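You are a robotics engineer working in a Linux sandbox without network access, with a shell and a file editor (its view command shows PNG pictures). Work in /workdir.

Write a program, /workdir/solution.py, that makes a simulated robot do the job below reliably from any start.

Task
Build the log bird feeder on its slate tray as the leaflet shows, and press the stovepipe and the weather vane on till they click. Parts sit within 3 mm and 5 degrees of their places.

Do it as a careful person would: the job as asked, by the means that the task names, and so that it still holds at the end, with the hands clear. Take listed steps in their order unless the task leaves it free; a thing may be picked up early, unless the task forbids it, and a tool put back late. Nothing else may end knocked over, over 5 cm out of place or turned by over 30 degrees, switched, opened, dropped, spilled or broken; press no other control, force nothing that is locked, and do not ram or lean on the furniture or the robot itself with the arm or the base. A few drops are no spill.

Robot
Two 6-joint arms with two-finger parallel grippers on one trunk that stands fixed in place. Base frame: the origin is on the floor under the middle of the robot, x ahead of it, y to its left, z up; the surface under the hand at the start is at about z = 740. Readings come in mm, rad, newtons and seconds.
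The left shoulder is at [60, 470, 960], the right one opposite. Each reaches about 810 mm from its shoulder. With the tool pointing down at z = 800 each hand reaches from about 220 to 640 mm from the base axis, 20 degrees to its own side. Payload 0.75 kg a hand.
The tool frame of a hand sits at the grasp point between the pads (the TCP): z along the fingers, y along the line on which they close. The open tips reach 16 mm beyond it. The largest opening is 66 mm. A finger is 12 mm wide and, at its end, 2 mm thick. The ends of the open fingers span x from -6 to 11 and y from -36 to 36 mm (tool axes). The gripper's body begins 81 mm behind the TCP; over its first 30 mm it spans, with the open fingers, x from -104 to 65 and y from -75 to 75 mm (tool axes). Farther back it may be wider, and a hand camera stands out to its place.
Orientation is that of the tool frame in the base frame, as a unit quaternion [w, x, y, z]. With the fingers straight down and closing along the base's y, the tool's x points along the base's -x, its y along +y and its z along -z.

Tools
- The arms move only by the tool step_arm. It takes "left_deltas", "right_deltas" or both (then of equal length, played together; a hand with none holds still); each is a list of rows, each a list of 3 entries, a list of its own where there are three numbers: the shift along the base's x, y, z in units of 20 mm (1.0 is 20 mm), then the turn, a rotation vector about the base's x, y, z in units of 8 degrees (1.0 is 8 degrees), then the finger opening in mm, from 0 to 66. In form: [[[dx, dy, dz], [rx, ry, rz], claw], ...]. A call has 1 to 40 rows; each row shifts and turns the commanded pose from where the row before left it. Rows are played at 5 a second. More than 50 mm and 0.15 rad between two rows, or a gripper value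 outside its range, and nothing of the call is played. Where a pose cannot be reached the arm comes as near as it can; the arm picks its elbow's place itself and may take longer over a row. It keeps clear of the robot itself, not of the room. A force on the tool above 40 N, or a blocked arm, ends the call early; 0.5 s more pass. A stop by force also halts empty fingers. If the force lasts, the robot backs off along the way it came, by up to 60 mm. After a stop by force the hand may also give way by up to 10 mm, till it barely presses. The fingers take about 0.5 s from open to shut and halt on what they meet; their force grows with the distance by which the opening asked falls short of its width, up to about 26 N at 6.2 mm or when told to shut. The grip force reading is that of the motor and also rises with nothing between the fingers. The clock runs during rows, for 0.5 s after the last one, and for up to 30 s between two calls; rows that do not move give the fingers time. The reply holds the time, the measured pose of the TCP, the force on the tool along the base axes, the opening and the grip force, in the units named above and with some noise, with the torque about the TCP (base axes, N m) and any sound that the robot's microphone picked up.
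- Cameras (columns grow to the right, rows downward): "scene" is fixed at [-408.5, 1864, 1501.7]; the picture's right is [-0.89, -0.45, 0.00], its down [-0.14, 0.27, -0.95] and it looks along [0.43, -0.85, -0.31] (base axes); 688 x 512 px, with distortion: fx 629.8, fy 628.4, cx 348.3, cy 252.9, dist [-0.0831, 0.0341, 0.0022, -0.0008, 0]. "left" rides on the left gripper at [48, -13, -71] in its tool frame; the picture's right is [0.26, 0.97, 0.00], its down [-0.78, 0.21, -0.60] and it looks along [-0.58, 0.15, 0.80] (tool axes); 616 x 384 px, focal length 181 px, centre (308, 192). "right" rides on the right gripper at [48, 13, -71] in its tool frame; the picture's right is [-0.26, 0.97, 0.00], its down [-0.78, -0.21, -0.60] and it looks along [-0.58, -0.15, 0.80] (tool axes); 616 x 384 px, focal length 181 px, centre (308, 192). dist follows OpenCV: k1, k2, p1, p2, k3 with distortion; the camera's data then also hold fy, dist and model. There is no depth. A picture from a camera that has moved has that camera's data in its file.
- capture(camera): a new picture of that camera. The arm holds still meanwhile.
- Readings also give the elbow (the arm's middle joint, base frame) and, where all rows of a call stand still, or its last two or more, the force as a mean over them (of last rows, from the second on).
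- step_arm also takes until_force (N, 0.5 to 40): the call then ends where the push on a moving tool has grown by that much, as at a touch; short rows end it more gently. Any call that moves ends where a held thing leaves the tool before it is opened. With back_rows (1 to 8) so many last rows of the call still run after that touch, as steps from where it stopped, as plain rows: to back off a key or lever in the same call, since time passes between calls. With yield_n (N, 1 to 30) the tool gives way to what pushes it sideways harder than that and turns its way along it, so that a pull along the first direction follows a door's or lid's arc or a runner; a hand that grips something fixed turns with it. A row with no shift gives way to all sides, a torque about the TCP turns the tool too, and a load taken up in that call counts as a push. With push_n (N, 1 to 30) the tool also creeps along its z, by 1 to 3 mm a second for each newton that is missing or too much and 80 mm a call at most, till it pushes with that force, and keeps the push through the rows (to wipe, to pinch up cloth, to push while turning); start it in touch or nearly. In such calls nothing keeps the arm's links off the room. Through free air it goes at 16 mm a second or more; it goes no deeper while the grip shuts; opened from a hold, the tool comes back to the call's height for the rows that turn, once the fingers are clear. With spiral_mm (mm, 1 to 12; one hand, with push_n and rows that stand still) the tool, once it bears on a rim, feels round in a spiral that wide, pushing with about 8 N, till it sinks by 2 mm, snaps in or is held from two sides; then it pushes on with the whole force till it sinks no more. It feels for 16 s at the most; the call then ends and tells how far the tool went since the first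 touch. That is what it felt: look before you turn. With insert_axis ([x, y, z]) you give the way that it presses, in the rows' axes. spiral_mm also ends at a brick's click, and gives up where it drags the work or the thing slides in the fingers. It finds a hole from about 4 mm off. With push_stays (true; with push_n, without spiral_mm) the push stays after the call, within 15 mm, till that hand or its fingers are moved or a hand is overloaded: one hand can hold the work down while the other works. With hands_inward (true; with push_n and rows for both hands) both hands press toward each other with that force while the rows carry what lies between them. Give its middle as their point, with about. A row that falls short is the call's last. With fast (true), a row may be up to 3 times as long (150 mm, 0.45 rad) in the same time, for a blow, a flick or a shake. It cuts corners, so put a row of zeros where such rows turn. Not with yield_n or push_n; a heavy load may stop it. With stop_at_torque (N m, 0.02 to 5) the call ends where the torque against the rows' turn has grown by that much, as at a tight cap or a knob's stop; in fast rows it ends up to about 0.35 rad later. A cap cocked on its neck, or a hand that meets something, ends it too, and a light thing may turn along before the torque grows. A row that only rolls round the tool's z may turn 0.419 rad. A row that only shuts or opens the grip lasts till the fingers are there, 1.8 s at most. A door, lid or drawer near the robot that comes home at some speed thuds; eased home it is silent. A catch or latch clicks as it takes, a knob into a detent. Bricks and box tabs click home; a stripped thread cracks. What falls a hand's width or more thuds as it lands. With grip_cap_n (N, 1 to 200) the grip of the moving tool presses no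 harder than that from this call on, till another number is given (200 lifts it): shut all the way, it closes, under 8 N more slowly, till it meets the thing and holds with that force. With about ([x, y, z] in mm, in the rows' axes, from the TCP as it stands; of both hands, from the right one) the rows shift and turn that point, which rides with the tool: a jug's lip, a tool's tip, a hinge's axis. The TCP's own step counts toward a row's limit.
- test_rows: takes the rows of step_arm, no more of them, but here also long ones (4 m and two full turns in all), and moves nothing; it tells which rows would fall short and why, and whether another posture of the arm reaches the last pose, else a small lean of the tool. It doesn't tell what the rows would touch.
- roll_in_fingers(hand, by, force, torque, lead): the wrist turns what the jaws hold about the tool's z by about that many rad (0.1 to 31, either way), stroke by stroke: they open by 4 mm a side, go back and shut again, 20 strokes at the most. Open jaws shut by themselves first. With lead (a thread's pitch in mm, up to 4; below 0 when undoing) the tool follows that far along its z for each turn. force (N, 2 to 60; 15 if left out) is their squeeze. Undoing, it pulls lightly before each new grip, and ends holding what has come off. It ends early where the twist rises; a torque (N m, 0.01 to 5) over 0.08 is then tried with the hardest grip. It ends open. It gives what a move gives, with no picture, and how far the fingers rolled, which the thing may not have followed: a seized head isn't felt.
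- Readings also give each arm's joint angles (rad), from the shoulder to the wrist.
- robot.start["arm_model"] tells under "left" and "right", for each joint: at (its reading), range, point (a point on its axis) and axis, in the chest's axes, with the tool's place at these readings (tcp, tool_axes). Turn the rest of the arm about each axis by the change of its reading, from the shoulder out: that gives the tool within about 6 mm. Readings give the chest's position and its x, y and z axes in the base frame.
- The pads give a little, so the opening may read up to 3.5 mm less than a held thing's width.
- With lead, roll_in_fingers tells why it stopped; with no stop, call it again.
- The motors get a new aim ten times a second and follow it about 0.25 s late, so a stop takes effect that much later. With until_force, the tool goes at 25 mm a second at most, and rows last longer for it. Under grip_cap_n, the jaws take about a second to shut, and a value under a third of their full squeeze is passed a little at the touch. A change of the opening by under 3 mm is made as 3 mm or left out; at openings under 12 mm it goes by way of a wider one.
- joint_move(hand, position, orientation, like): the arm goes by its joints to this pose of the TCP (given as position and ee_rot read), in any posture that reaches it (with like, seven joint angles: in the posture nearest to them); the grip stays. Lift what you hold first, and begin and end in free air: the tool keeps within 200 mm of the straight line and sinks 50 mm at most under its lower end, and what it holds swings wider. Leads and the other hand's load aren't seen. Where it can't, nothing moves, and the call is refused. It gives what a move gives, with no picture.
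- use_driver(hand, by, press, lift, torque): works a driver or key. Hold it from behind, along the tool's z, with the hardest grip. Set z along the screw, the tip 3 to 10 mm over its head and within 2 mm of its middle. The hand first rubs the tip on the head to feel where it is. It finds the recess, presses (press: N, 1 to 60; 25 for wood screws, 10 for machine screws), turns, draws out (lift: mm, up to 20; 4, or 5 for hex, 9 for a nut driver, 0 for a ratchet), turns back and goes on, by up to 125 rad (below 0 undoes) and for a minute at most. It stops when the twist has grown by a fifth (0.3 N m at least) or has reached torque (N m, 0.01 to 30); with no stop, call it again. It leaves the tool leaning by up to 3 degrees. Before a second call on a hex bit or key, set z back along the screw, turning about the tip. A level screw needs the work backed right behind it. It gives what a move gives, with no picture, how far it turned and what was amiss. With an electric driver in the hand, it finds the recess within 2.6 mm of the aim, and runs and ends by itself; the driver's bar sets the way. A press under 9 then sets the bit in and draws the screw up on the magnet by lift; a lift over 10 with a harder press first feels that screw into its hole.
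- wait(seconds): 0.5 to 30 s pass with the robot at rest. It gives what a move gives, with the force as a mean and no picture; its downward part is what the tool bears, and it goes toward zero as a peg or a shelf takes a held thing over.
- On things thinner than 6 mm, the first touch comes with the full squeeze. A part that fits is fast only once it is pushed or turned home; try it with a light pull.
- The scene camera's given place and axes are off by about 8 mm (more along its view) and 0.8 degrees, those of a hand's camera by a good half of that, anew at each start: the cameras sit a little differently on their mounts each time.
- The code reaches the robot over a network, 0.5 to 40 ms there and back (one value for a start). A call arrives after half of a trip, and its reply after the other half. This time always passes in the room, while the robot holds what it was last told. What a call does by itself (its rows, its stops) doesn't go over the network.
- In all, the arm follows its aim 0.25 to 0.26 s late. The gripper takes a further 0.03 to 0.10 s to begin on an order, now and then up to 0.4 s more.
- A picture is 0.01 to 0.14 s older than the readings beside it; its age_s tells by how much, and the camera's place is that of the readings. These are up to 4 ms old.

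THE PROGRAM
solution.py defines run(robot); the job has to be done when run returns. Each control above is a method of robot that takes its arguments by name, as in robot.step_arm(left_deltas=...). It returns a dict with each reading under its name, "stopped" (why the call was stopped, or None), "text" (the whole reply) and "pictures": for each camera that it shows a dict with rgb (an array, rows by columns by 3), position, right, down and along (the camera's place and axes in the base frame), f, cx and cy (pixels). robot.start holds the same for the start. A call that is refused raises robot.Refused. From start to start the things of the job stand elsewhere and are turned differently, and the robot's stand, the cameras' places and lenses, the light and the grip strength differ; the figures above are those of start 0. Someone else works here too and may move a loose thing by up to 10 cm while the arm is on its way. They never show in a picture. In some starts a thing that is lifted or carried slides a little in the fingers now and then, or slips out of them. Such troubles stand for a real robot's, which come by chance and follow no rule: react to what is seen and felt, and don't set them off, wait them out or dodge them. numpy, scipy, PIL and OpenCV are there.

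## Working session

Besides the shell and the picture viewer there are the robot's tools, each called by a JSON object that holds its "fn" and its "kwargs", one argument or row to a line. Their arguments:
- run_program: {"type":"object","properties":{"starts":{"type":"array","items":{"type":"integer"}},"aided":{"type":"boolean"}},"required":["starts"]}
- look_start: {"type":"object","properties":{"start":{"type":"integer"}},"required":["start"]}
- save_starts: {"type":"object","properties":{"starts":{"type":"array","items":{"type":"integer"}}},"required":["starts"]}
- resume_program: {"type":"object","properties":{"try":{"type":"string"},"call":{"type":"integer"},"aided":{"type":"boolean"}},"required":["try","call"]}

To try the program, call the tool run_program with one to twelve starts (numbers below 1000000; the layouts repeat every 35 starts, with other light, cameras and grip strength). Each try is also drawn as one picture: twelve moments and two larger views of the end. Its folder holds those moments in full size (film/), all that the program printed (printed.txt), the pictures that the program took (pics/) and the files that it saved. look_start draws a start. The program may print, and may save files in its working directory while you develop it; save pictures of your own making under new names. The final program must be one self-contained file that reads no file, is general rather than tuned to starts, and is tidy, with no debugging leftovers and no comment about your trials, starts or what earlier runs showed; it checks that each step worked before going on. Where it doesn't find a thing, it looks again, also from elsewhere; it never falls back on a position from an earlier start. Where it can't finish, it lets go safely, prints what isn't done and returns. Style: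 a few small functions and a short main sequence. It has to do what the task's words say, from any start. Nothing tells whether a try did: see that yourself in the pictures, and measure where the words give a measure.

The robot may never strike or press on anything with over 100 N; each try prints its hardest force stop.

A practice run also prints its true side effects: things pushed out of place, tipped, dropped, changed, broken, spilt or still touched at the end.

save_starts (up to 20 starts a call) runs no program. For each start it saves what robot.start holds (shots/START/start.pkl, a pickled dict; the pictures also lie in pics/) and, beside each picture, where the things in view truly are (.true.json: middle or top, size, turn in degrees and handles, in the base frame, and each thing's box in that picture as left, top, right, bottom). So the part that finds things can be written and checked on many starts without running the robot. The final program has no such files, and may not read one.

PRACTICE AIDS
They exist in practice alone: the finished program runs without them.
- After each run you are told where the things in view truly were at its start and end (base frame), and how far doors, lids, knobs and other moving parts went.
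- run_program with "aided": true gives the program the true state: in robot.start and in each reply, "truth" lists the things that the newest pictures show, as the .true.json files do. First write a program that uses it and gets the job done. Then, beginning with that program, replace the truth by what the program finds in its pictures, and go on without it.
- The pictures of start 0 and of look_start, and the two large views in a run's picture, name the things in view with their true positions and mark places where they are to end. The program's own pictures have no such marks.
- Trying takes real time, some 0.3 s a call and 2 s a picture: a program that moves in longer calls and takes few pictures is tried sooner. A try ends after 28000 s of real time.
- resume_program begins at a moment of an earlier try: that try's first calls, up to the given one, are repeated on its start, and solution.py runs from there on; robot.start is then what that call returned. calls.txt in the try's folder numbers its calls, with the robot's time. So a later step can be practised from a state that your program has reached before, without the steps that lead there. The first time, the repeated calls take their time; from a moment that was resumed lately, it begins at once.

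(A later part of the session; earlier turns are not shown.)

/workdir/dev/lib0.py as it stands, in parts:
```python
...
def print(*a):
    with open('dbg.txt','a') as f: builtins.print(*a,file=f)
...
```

View /tmp/b.png

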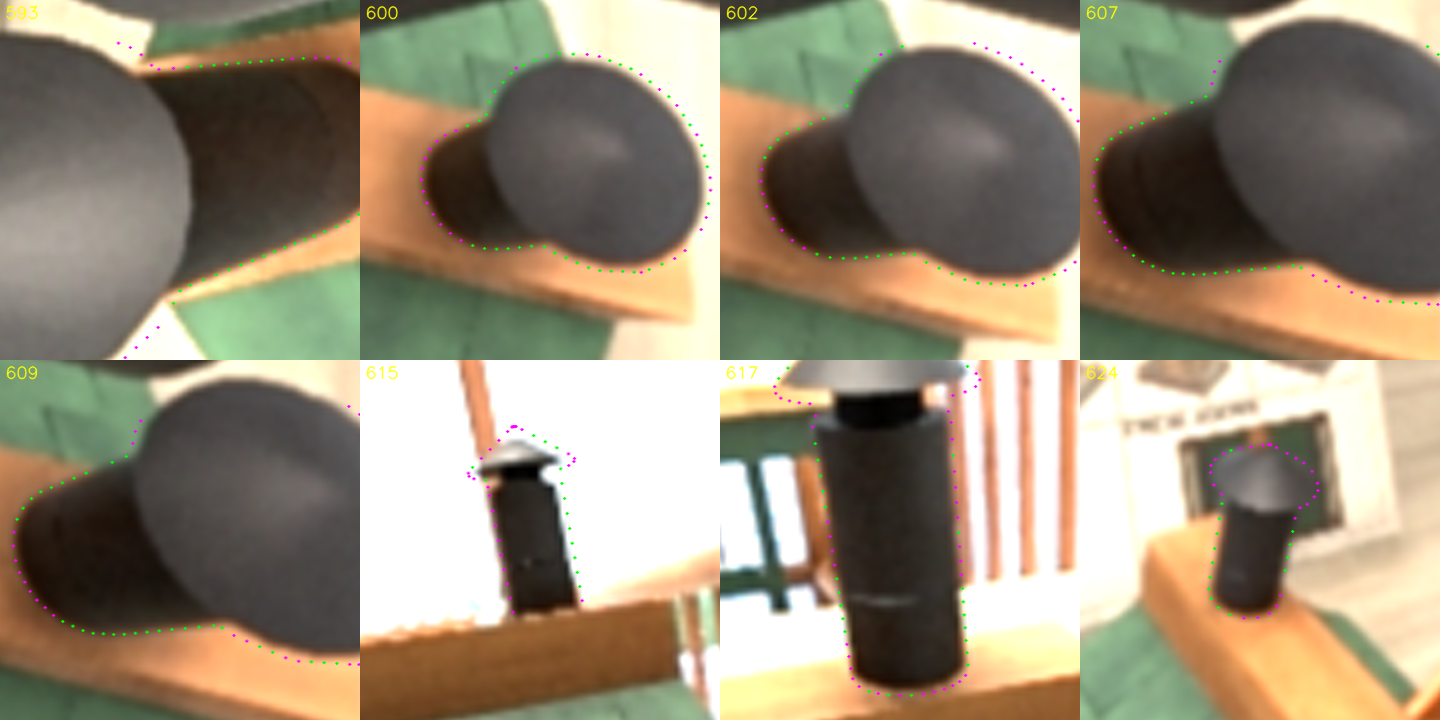

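View /tmp/a.png

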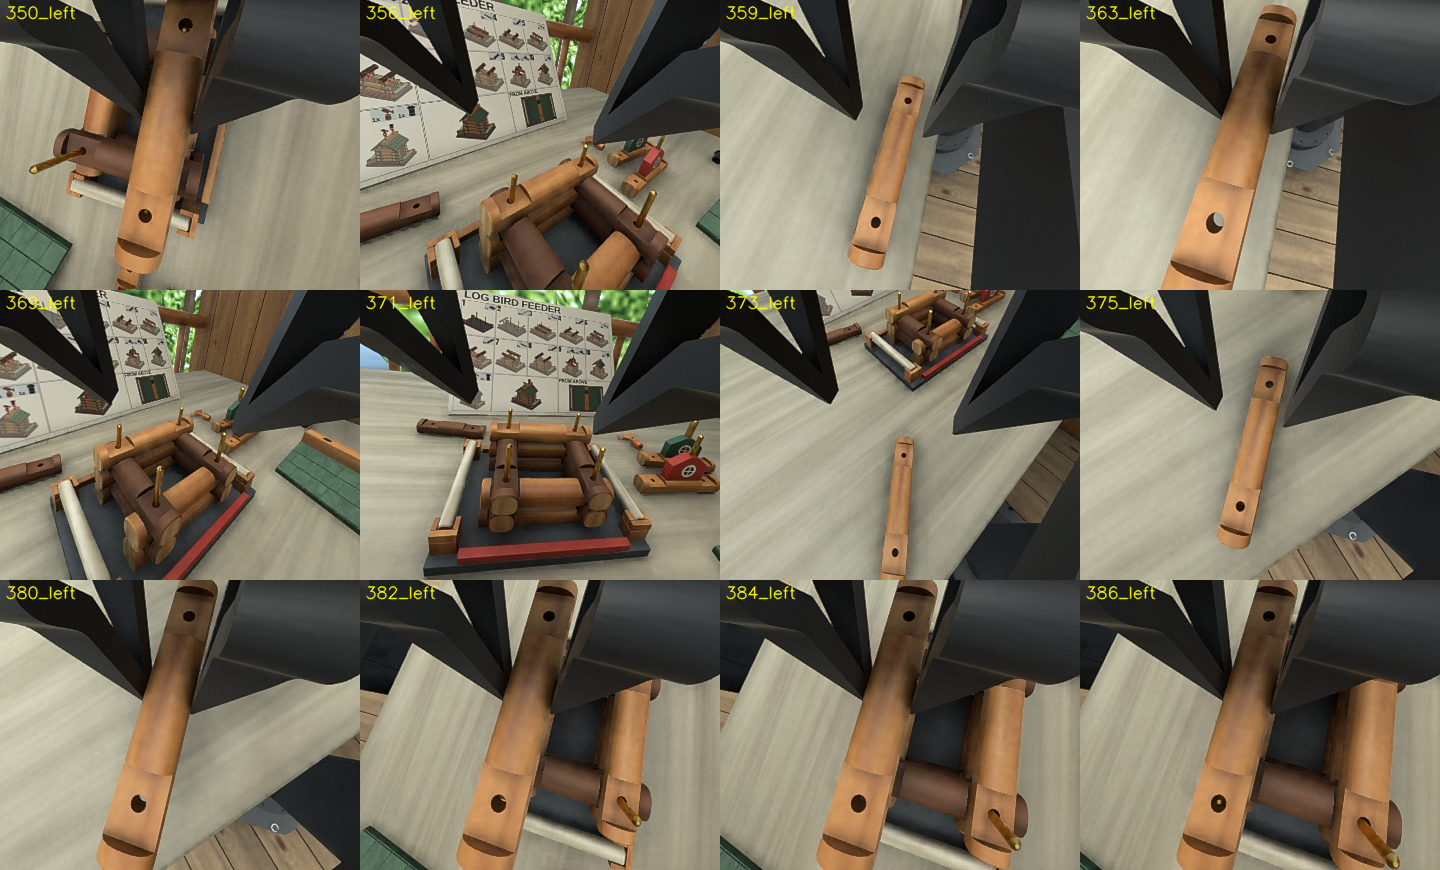

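```bash
cd /workdir && cat > dev/scan.py <<'E'
import glob,os,cv2,numpy as np
rows=[]
for d in sorted(glob.glob('/workdir/runs/07[01]_*')):
    L=[l.split() for l in open(d+'/calls.txt') if l.split() and l.split()[0].isdigit()]
    fs=sorted([f for f in glob.glob(d+'/pics/*_[lr]*.png') if not os.path.basename(f).startswith('000')],key=lambda f:int(os.path.basename(f).split('_')[0]))
    caps=[(int(l[0]),float(l[1])) for l in L if l[3]=='capture'];run=[];out=[]
    for i in range(1,len(caps)+1):
        if i<len(caps) and caps[i][0]-caps[i-1][0]==2 and caps[i][1]-caps[i-1][1]>2.6: run.append(i)
        else:
            if len(run)>=3 and 30<run[0] and run[-1]<len(caps)-3: out.append(run)
            run=[]
    print(os.path.basename(d),[(os.path.basename(fs[r[0]])[:3],len(r)) for r in out])
    for r in out:
        idx=[r[0]-3,r[0]-2,r[0]-1,r[0],r[1],r[-1],r[-1]+1];ims=[]
        for k in idx:
            im=cv2.resize(np.clip(cv2.imread(fs[k])[0:290,128:488][::-1,::-1]*1.3,0,255).astype(np.uint8),(216,174),interpolation=cv2.INTER_AREA);cv2.putText(im,d[-4:]+' '+os.path.basename(fs[k])[:5],(3,14),0,.45,(0,255,255),1,cv2.LINE_AA);ims.append(im)
        rows.append(np.hstack(ims))
print(len(rows))
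for n,p in enumerate('ab'):
    if rows[8*n:8*n+8]: cv2.imwrite(f'/tmp/{p}.png',np.vstack(rows[8*n:8*n+8]))
E
python dev/scan.py; grep -nE "open\(|pickle|dbg|show\(|truth|start [0-9]|/workdir|/tmp" solution.py; sed -n 1,38p solution.py; python -m pyflakes solution.py 2>&1 | head; ls /workdir
```

```text
070_start7152 [('109', 5), ('558', 3), ('659', 3)]
070_start7153 []
070_start7154 [('380', 3)]
070_start7155 []
070_start7156 [('489', 3)]
070_start7157 [('105', 7)]
070_start7158 [('227', 3), ('429', 3)]
070_start7159 [('500', 3)]
071_start7160 []
071_start7161 []
071_start7162 [('371', 3)]
071_start7163 []
071_start7164 [('105', 7)]
071_start7165 [('240', 3), ('413', 3)]
071_start7166 [('109', 5), ('563', 3)]
071_start7186 []
15
1043:    def reopen(self, step):
1873:    site.reopen(step)
from collections import Counter
from contextlib import contextmanager, suppress
from functools import cache, cached_property
from itertools import product
from operator import itemgetter

import cv2
import numpy as np
from numpy.linalg import inv, norm
from scipy.ndimage import distance_transform_edt, maximum_filter1d
from scipy.optimize import least_squares
from scipy.spatial import ConvexHull
from scipy.spatial.transform import Rotation

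TABLE = 740.0
FOREGROUND = 250  # the depth of the table before the middle of the tray
merit = itemgetter(0)

# Ranges of log(red / green), log(blue / green) and log(green), each relative to the table's colour.
COLOURS = {
    'table': [(-0.08, 0.06), (-0.08, 0.10), (-1.6, 0.8)],
    'pine': [(0.15, 0.55), (-0.70, -0.18), (-1.6, 0.5)],
    'walnut': [(0.15, 0.50), (-0.30, 0.02), (-2.0, 0.0)],
    'grain': [(0.03, 0.25), (-0.50, -0.10), (-1.8, 0.0)],
    'birch': [(-0.08, 0.06), (-0.12, 0.10), (-0.8, 1.0)],
    'slate': [(-0.22, -0.06), (0.10, 0.28), (-1.8, 0.0)],
    'red': [(0.45, 1.30), (-0.20, 0.18), (-2.2, -0.1)],
    'green': [(-0.80, -0.22), (-0.25, 0.15), (-2.2, 0.1)],
    'brass': [(-0.05, 0.45), (-1.30, -0.15), (-1.8, 0.9)],
    'copper': [(0.28, 1.00), (-1.20, -0.25), (-1.8, 0.6)],
    'black': [(-0.25, 0.05), (-0.02, 0.32), (-3.5, -0.6)],
    'iron': [(-0.25, 0.30), (-0.15, 0.32), (-3.5, -0.6)],
    'ink': [(-0.40, 0.60), (-0.60, 0.25), (-3.0, -0.4)],
    'hole': [(-0.20, 0.80), (-0.90, 0.25), (-4.0, -0.45)],
    'finger': [(-0.25, 0.15), (-0.10, 0.35), (-3.5, -0.4)],
}
MATERIAL = {name: index for index, name in enumerate(COLOURS)}
PALETTE = np.array(list(COLOURS.values()), np.float32)
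python3.13: No module named pyflakes
dev
pics
runs
shots
solution.py
start0
```

View /tmp/a.png

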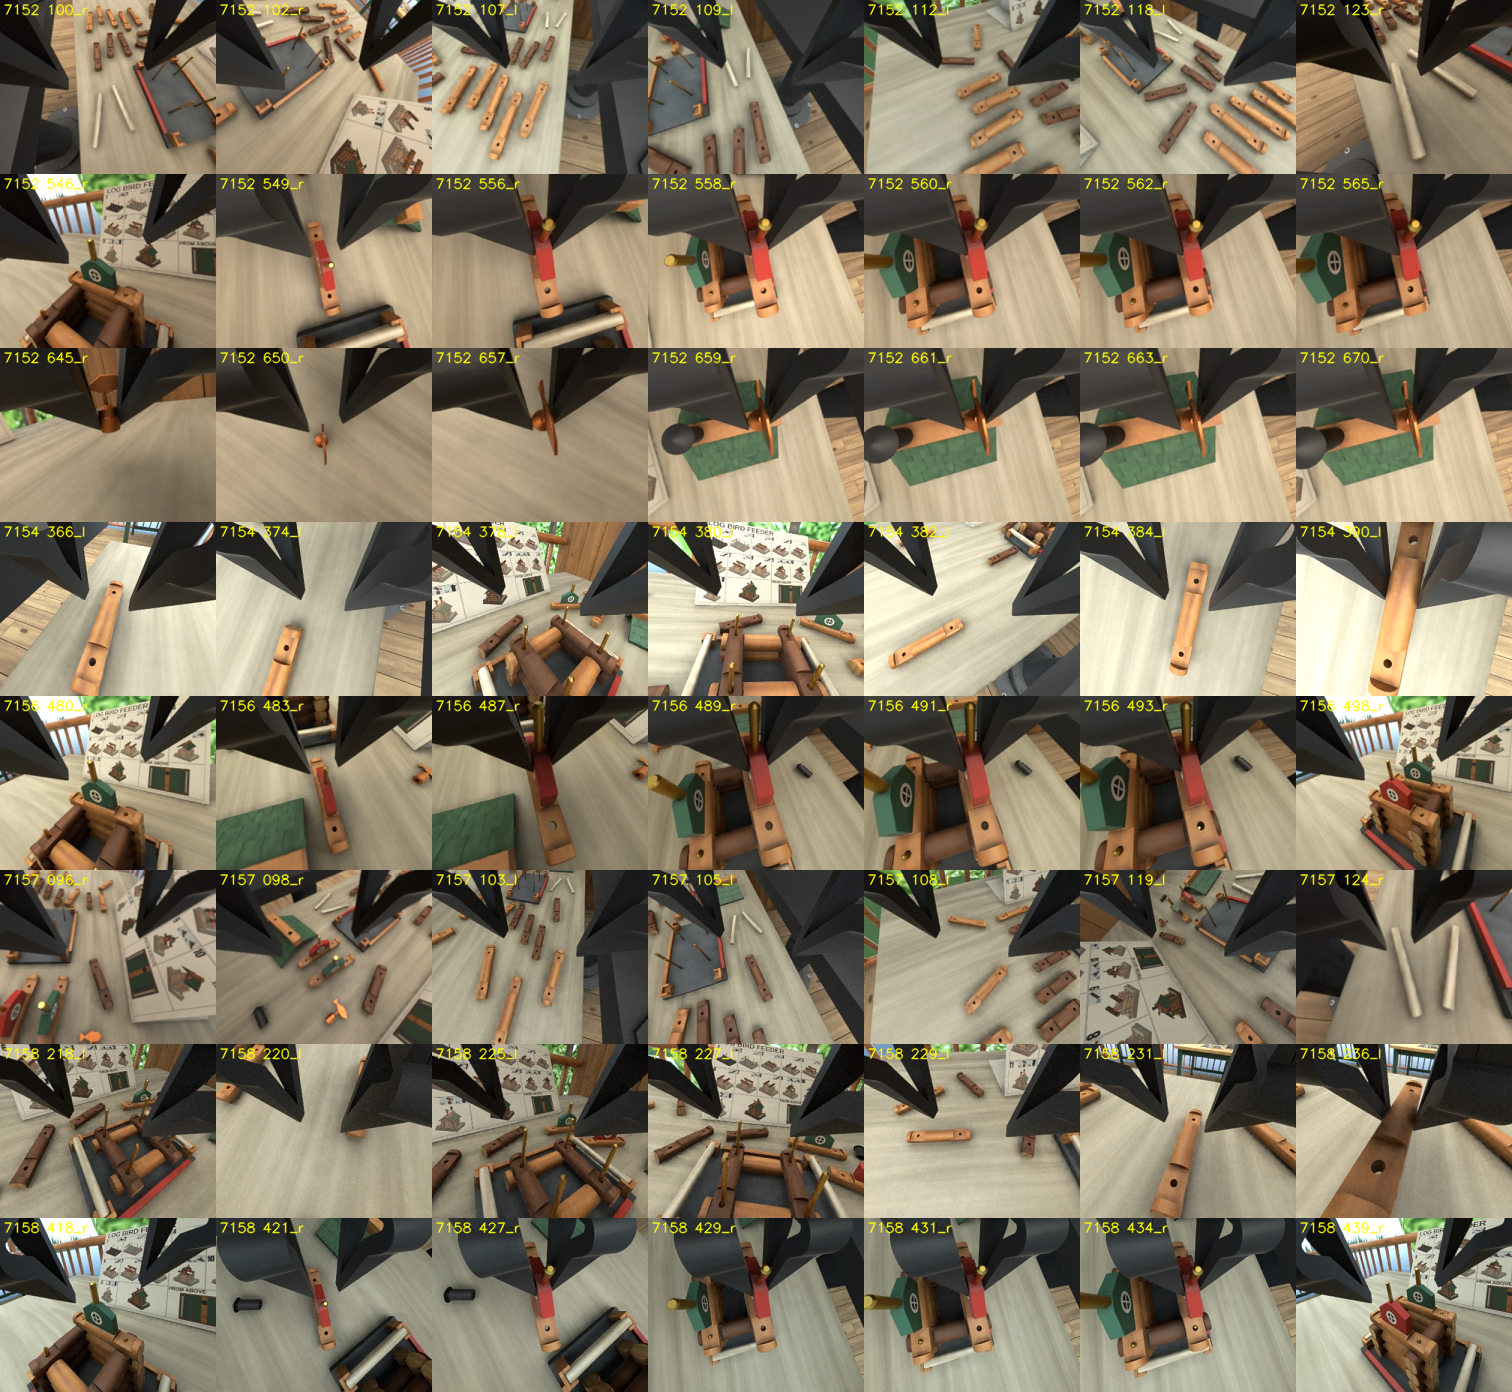

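View /tmp/b.png

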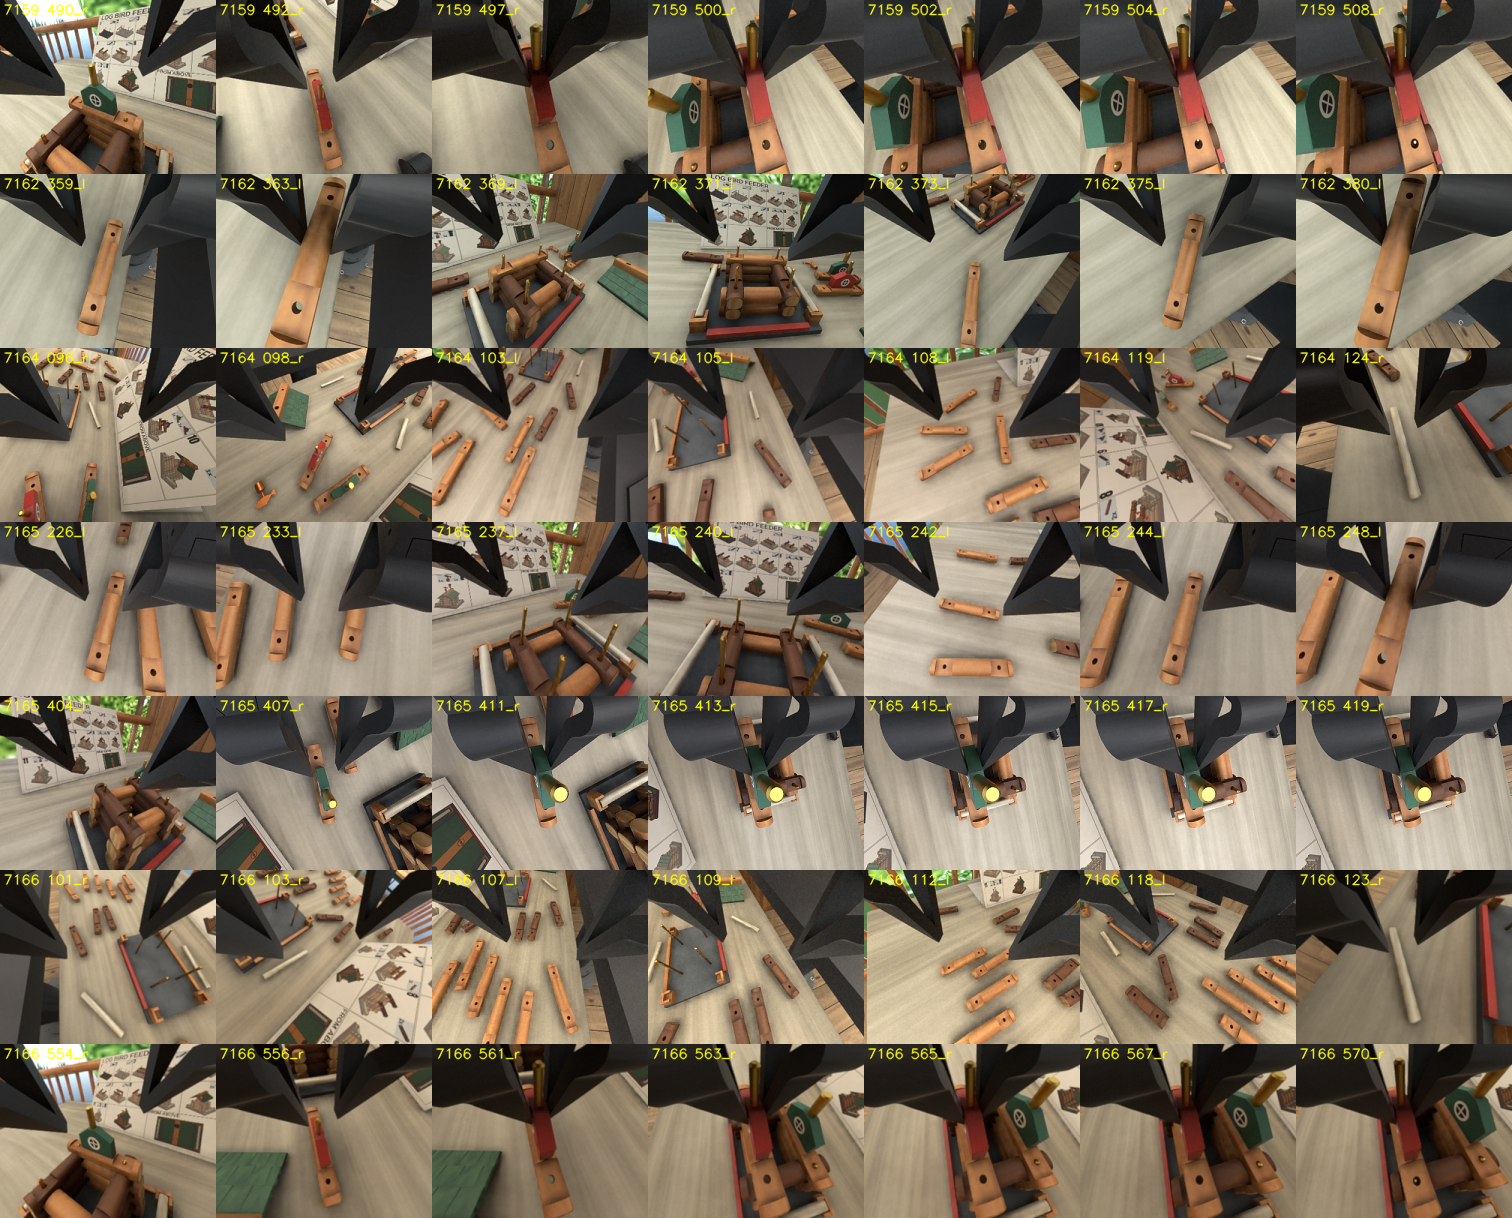

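```bash
cd /workdir && cmp solution.py runs/071_start7186/solution.py && cmp solution.py runs/070_start7152/solution.py && echo "solution.py is the file that was run"
```

```text
solution.py is the file that was run
```

```bash
cd /workdir && python - <<'E'
import glob,os
for run,a,b in (('070_start7154',366,374),('071_start7165',226,233),('070_start7158',220,225),('071_start7165',244,248)):
    L=[l.split() for l in open(f'runs/{run}/calls.txt') if l.split() and l.split()[0].isdigit()]
    caps=[int(l[0]) for l in L if l[3]=='capture'];pics=sorted({int(os.path.basename(f).split('_')[0]) for f in glob.glob(f'runs/{run}/pics/*_[lr]*.png')})[1:]
    c=dict(zip(pics,caps));S=[l for l in L if c[a]<=int(l[0])<=c[b]]
    print(run,[(y[3][:4],round(float(y[1])-float(x[1]),1)) for x,y in zip(S,S[1:])])
E
```

```text
070_start7154 [('step', 3.0), ('step', 1.0), ('step', 1.5), ('step', 1.5), ('step', 1.7), ('step', 9.4), ('capt', 0.0)]
071_start7165 [('step', 3.1), ('step', 1.5), ('step', 1.6), ('step', 1.7), ('step', 9.2), ('capt', 0.0)]
070_start7158 [('step', 2.1), ('step', 1.8), ('step', 7.4), ('capt', 0.0)]
071_start7165 [('step', 3.2), ('step', 1.5), ('step', 1.9), ('capt', 0.0)]
```

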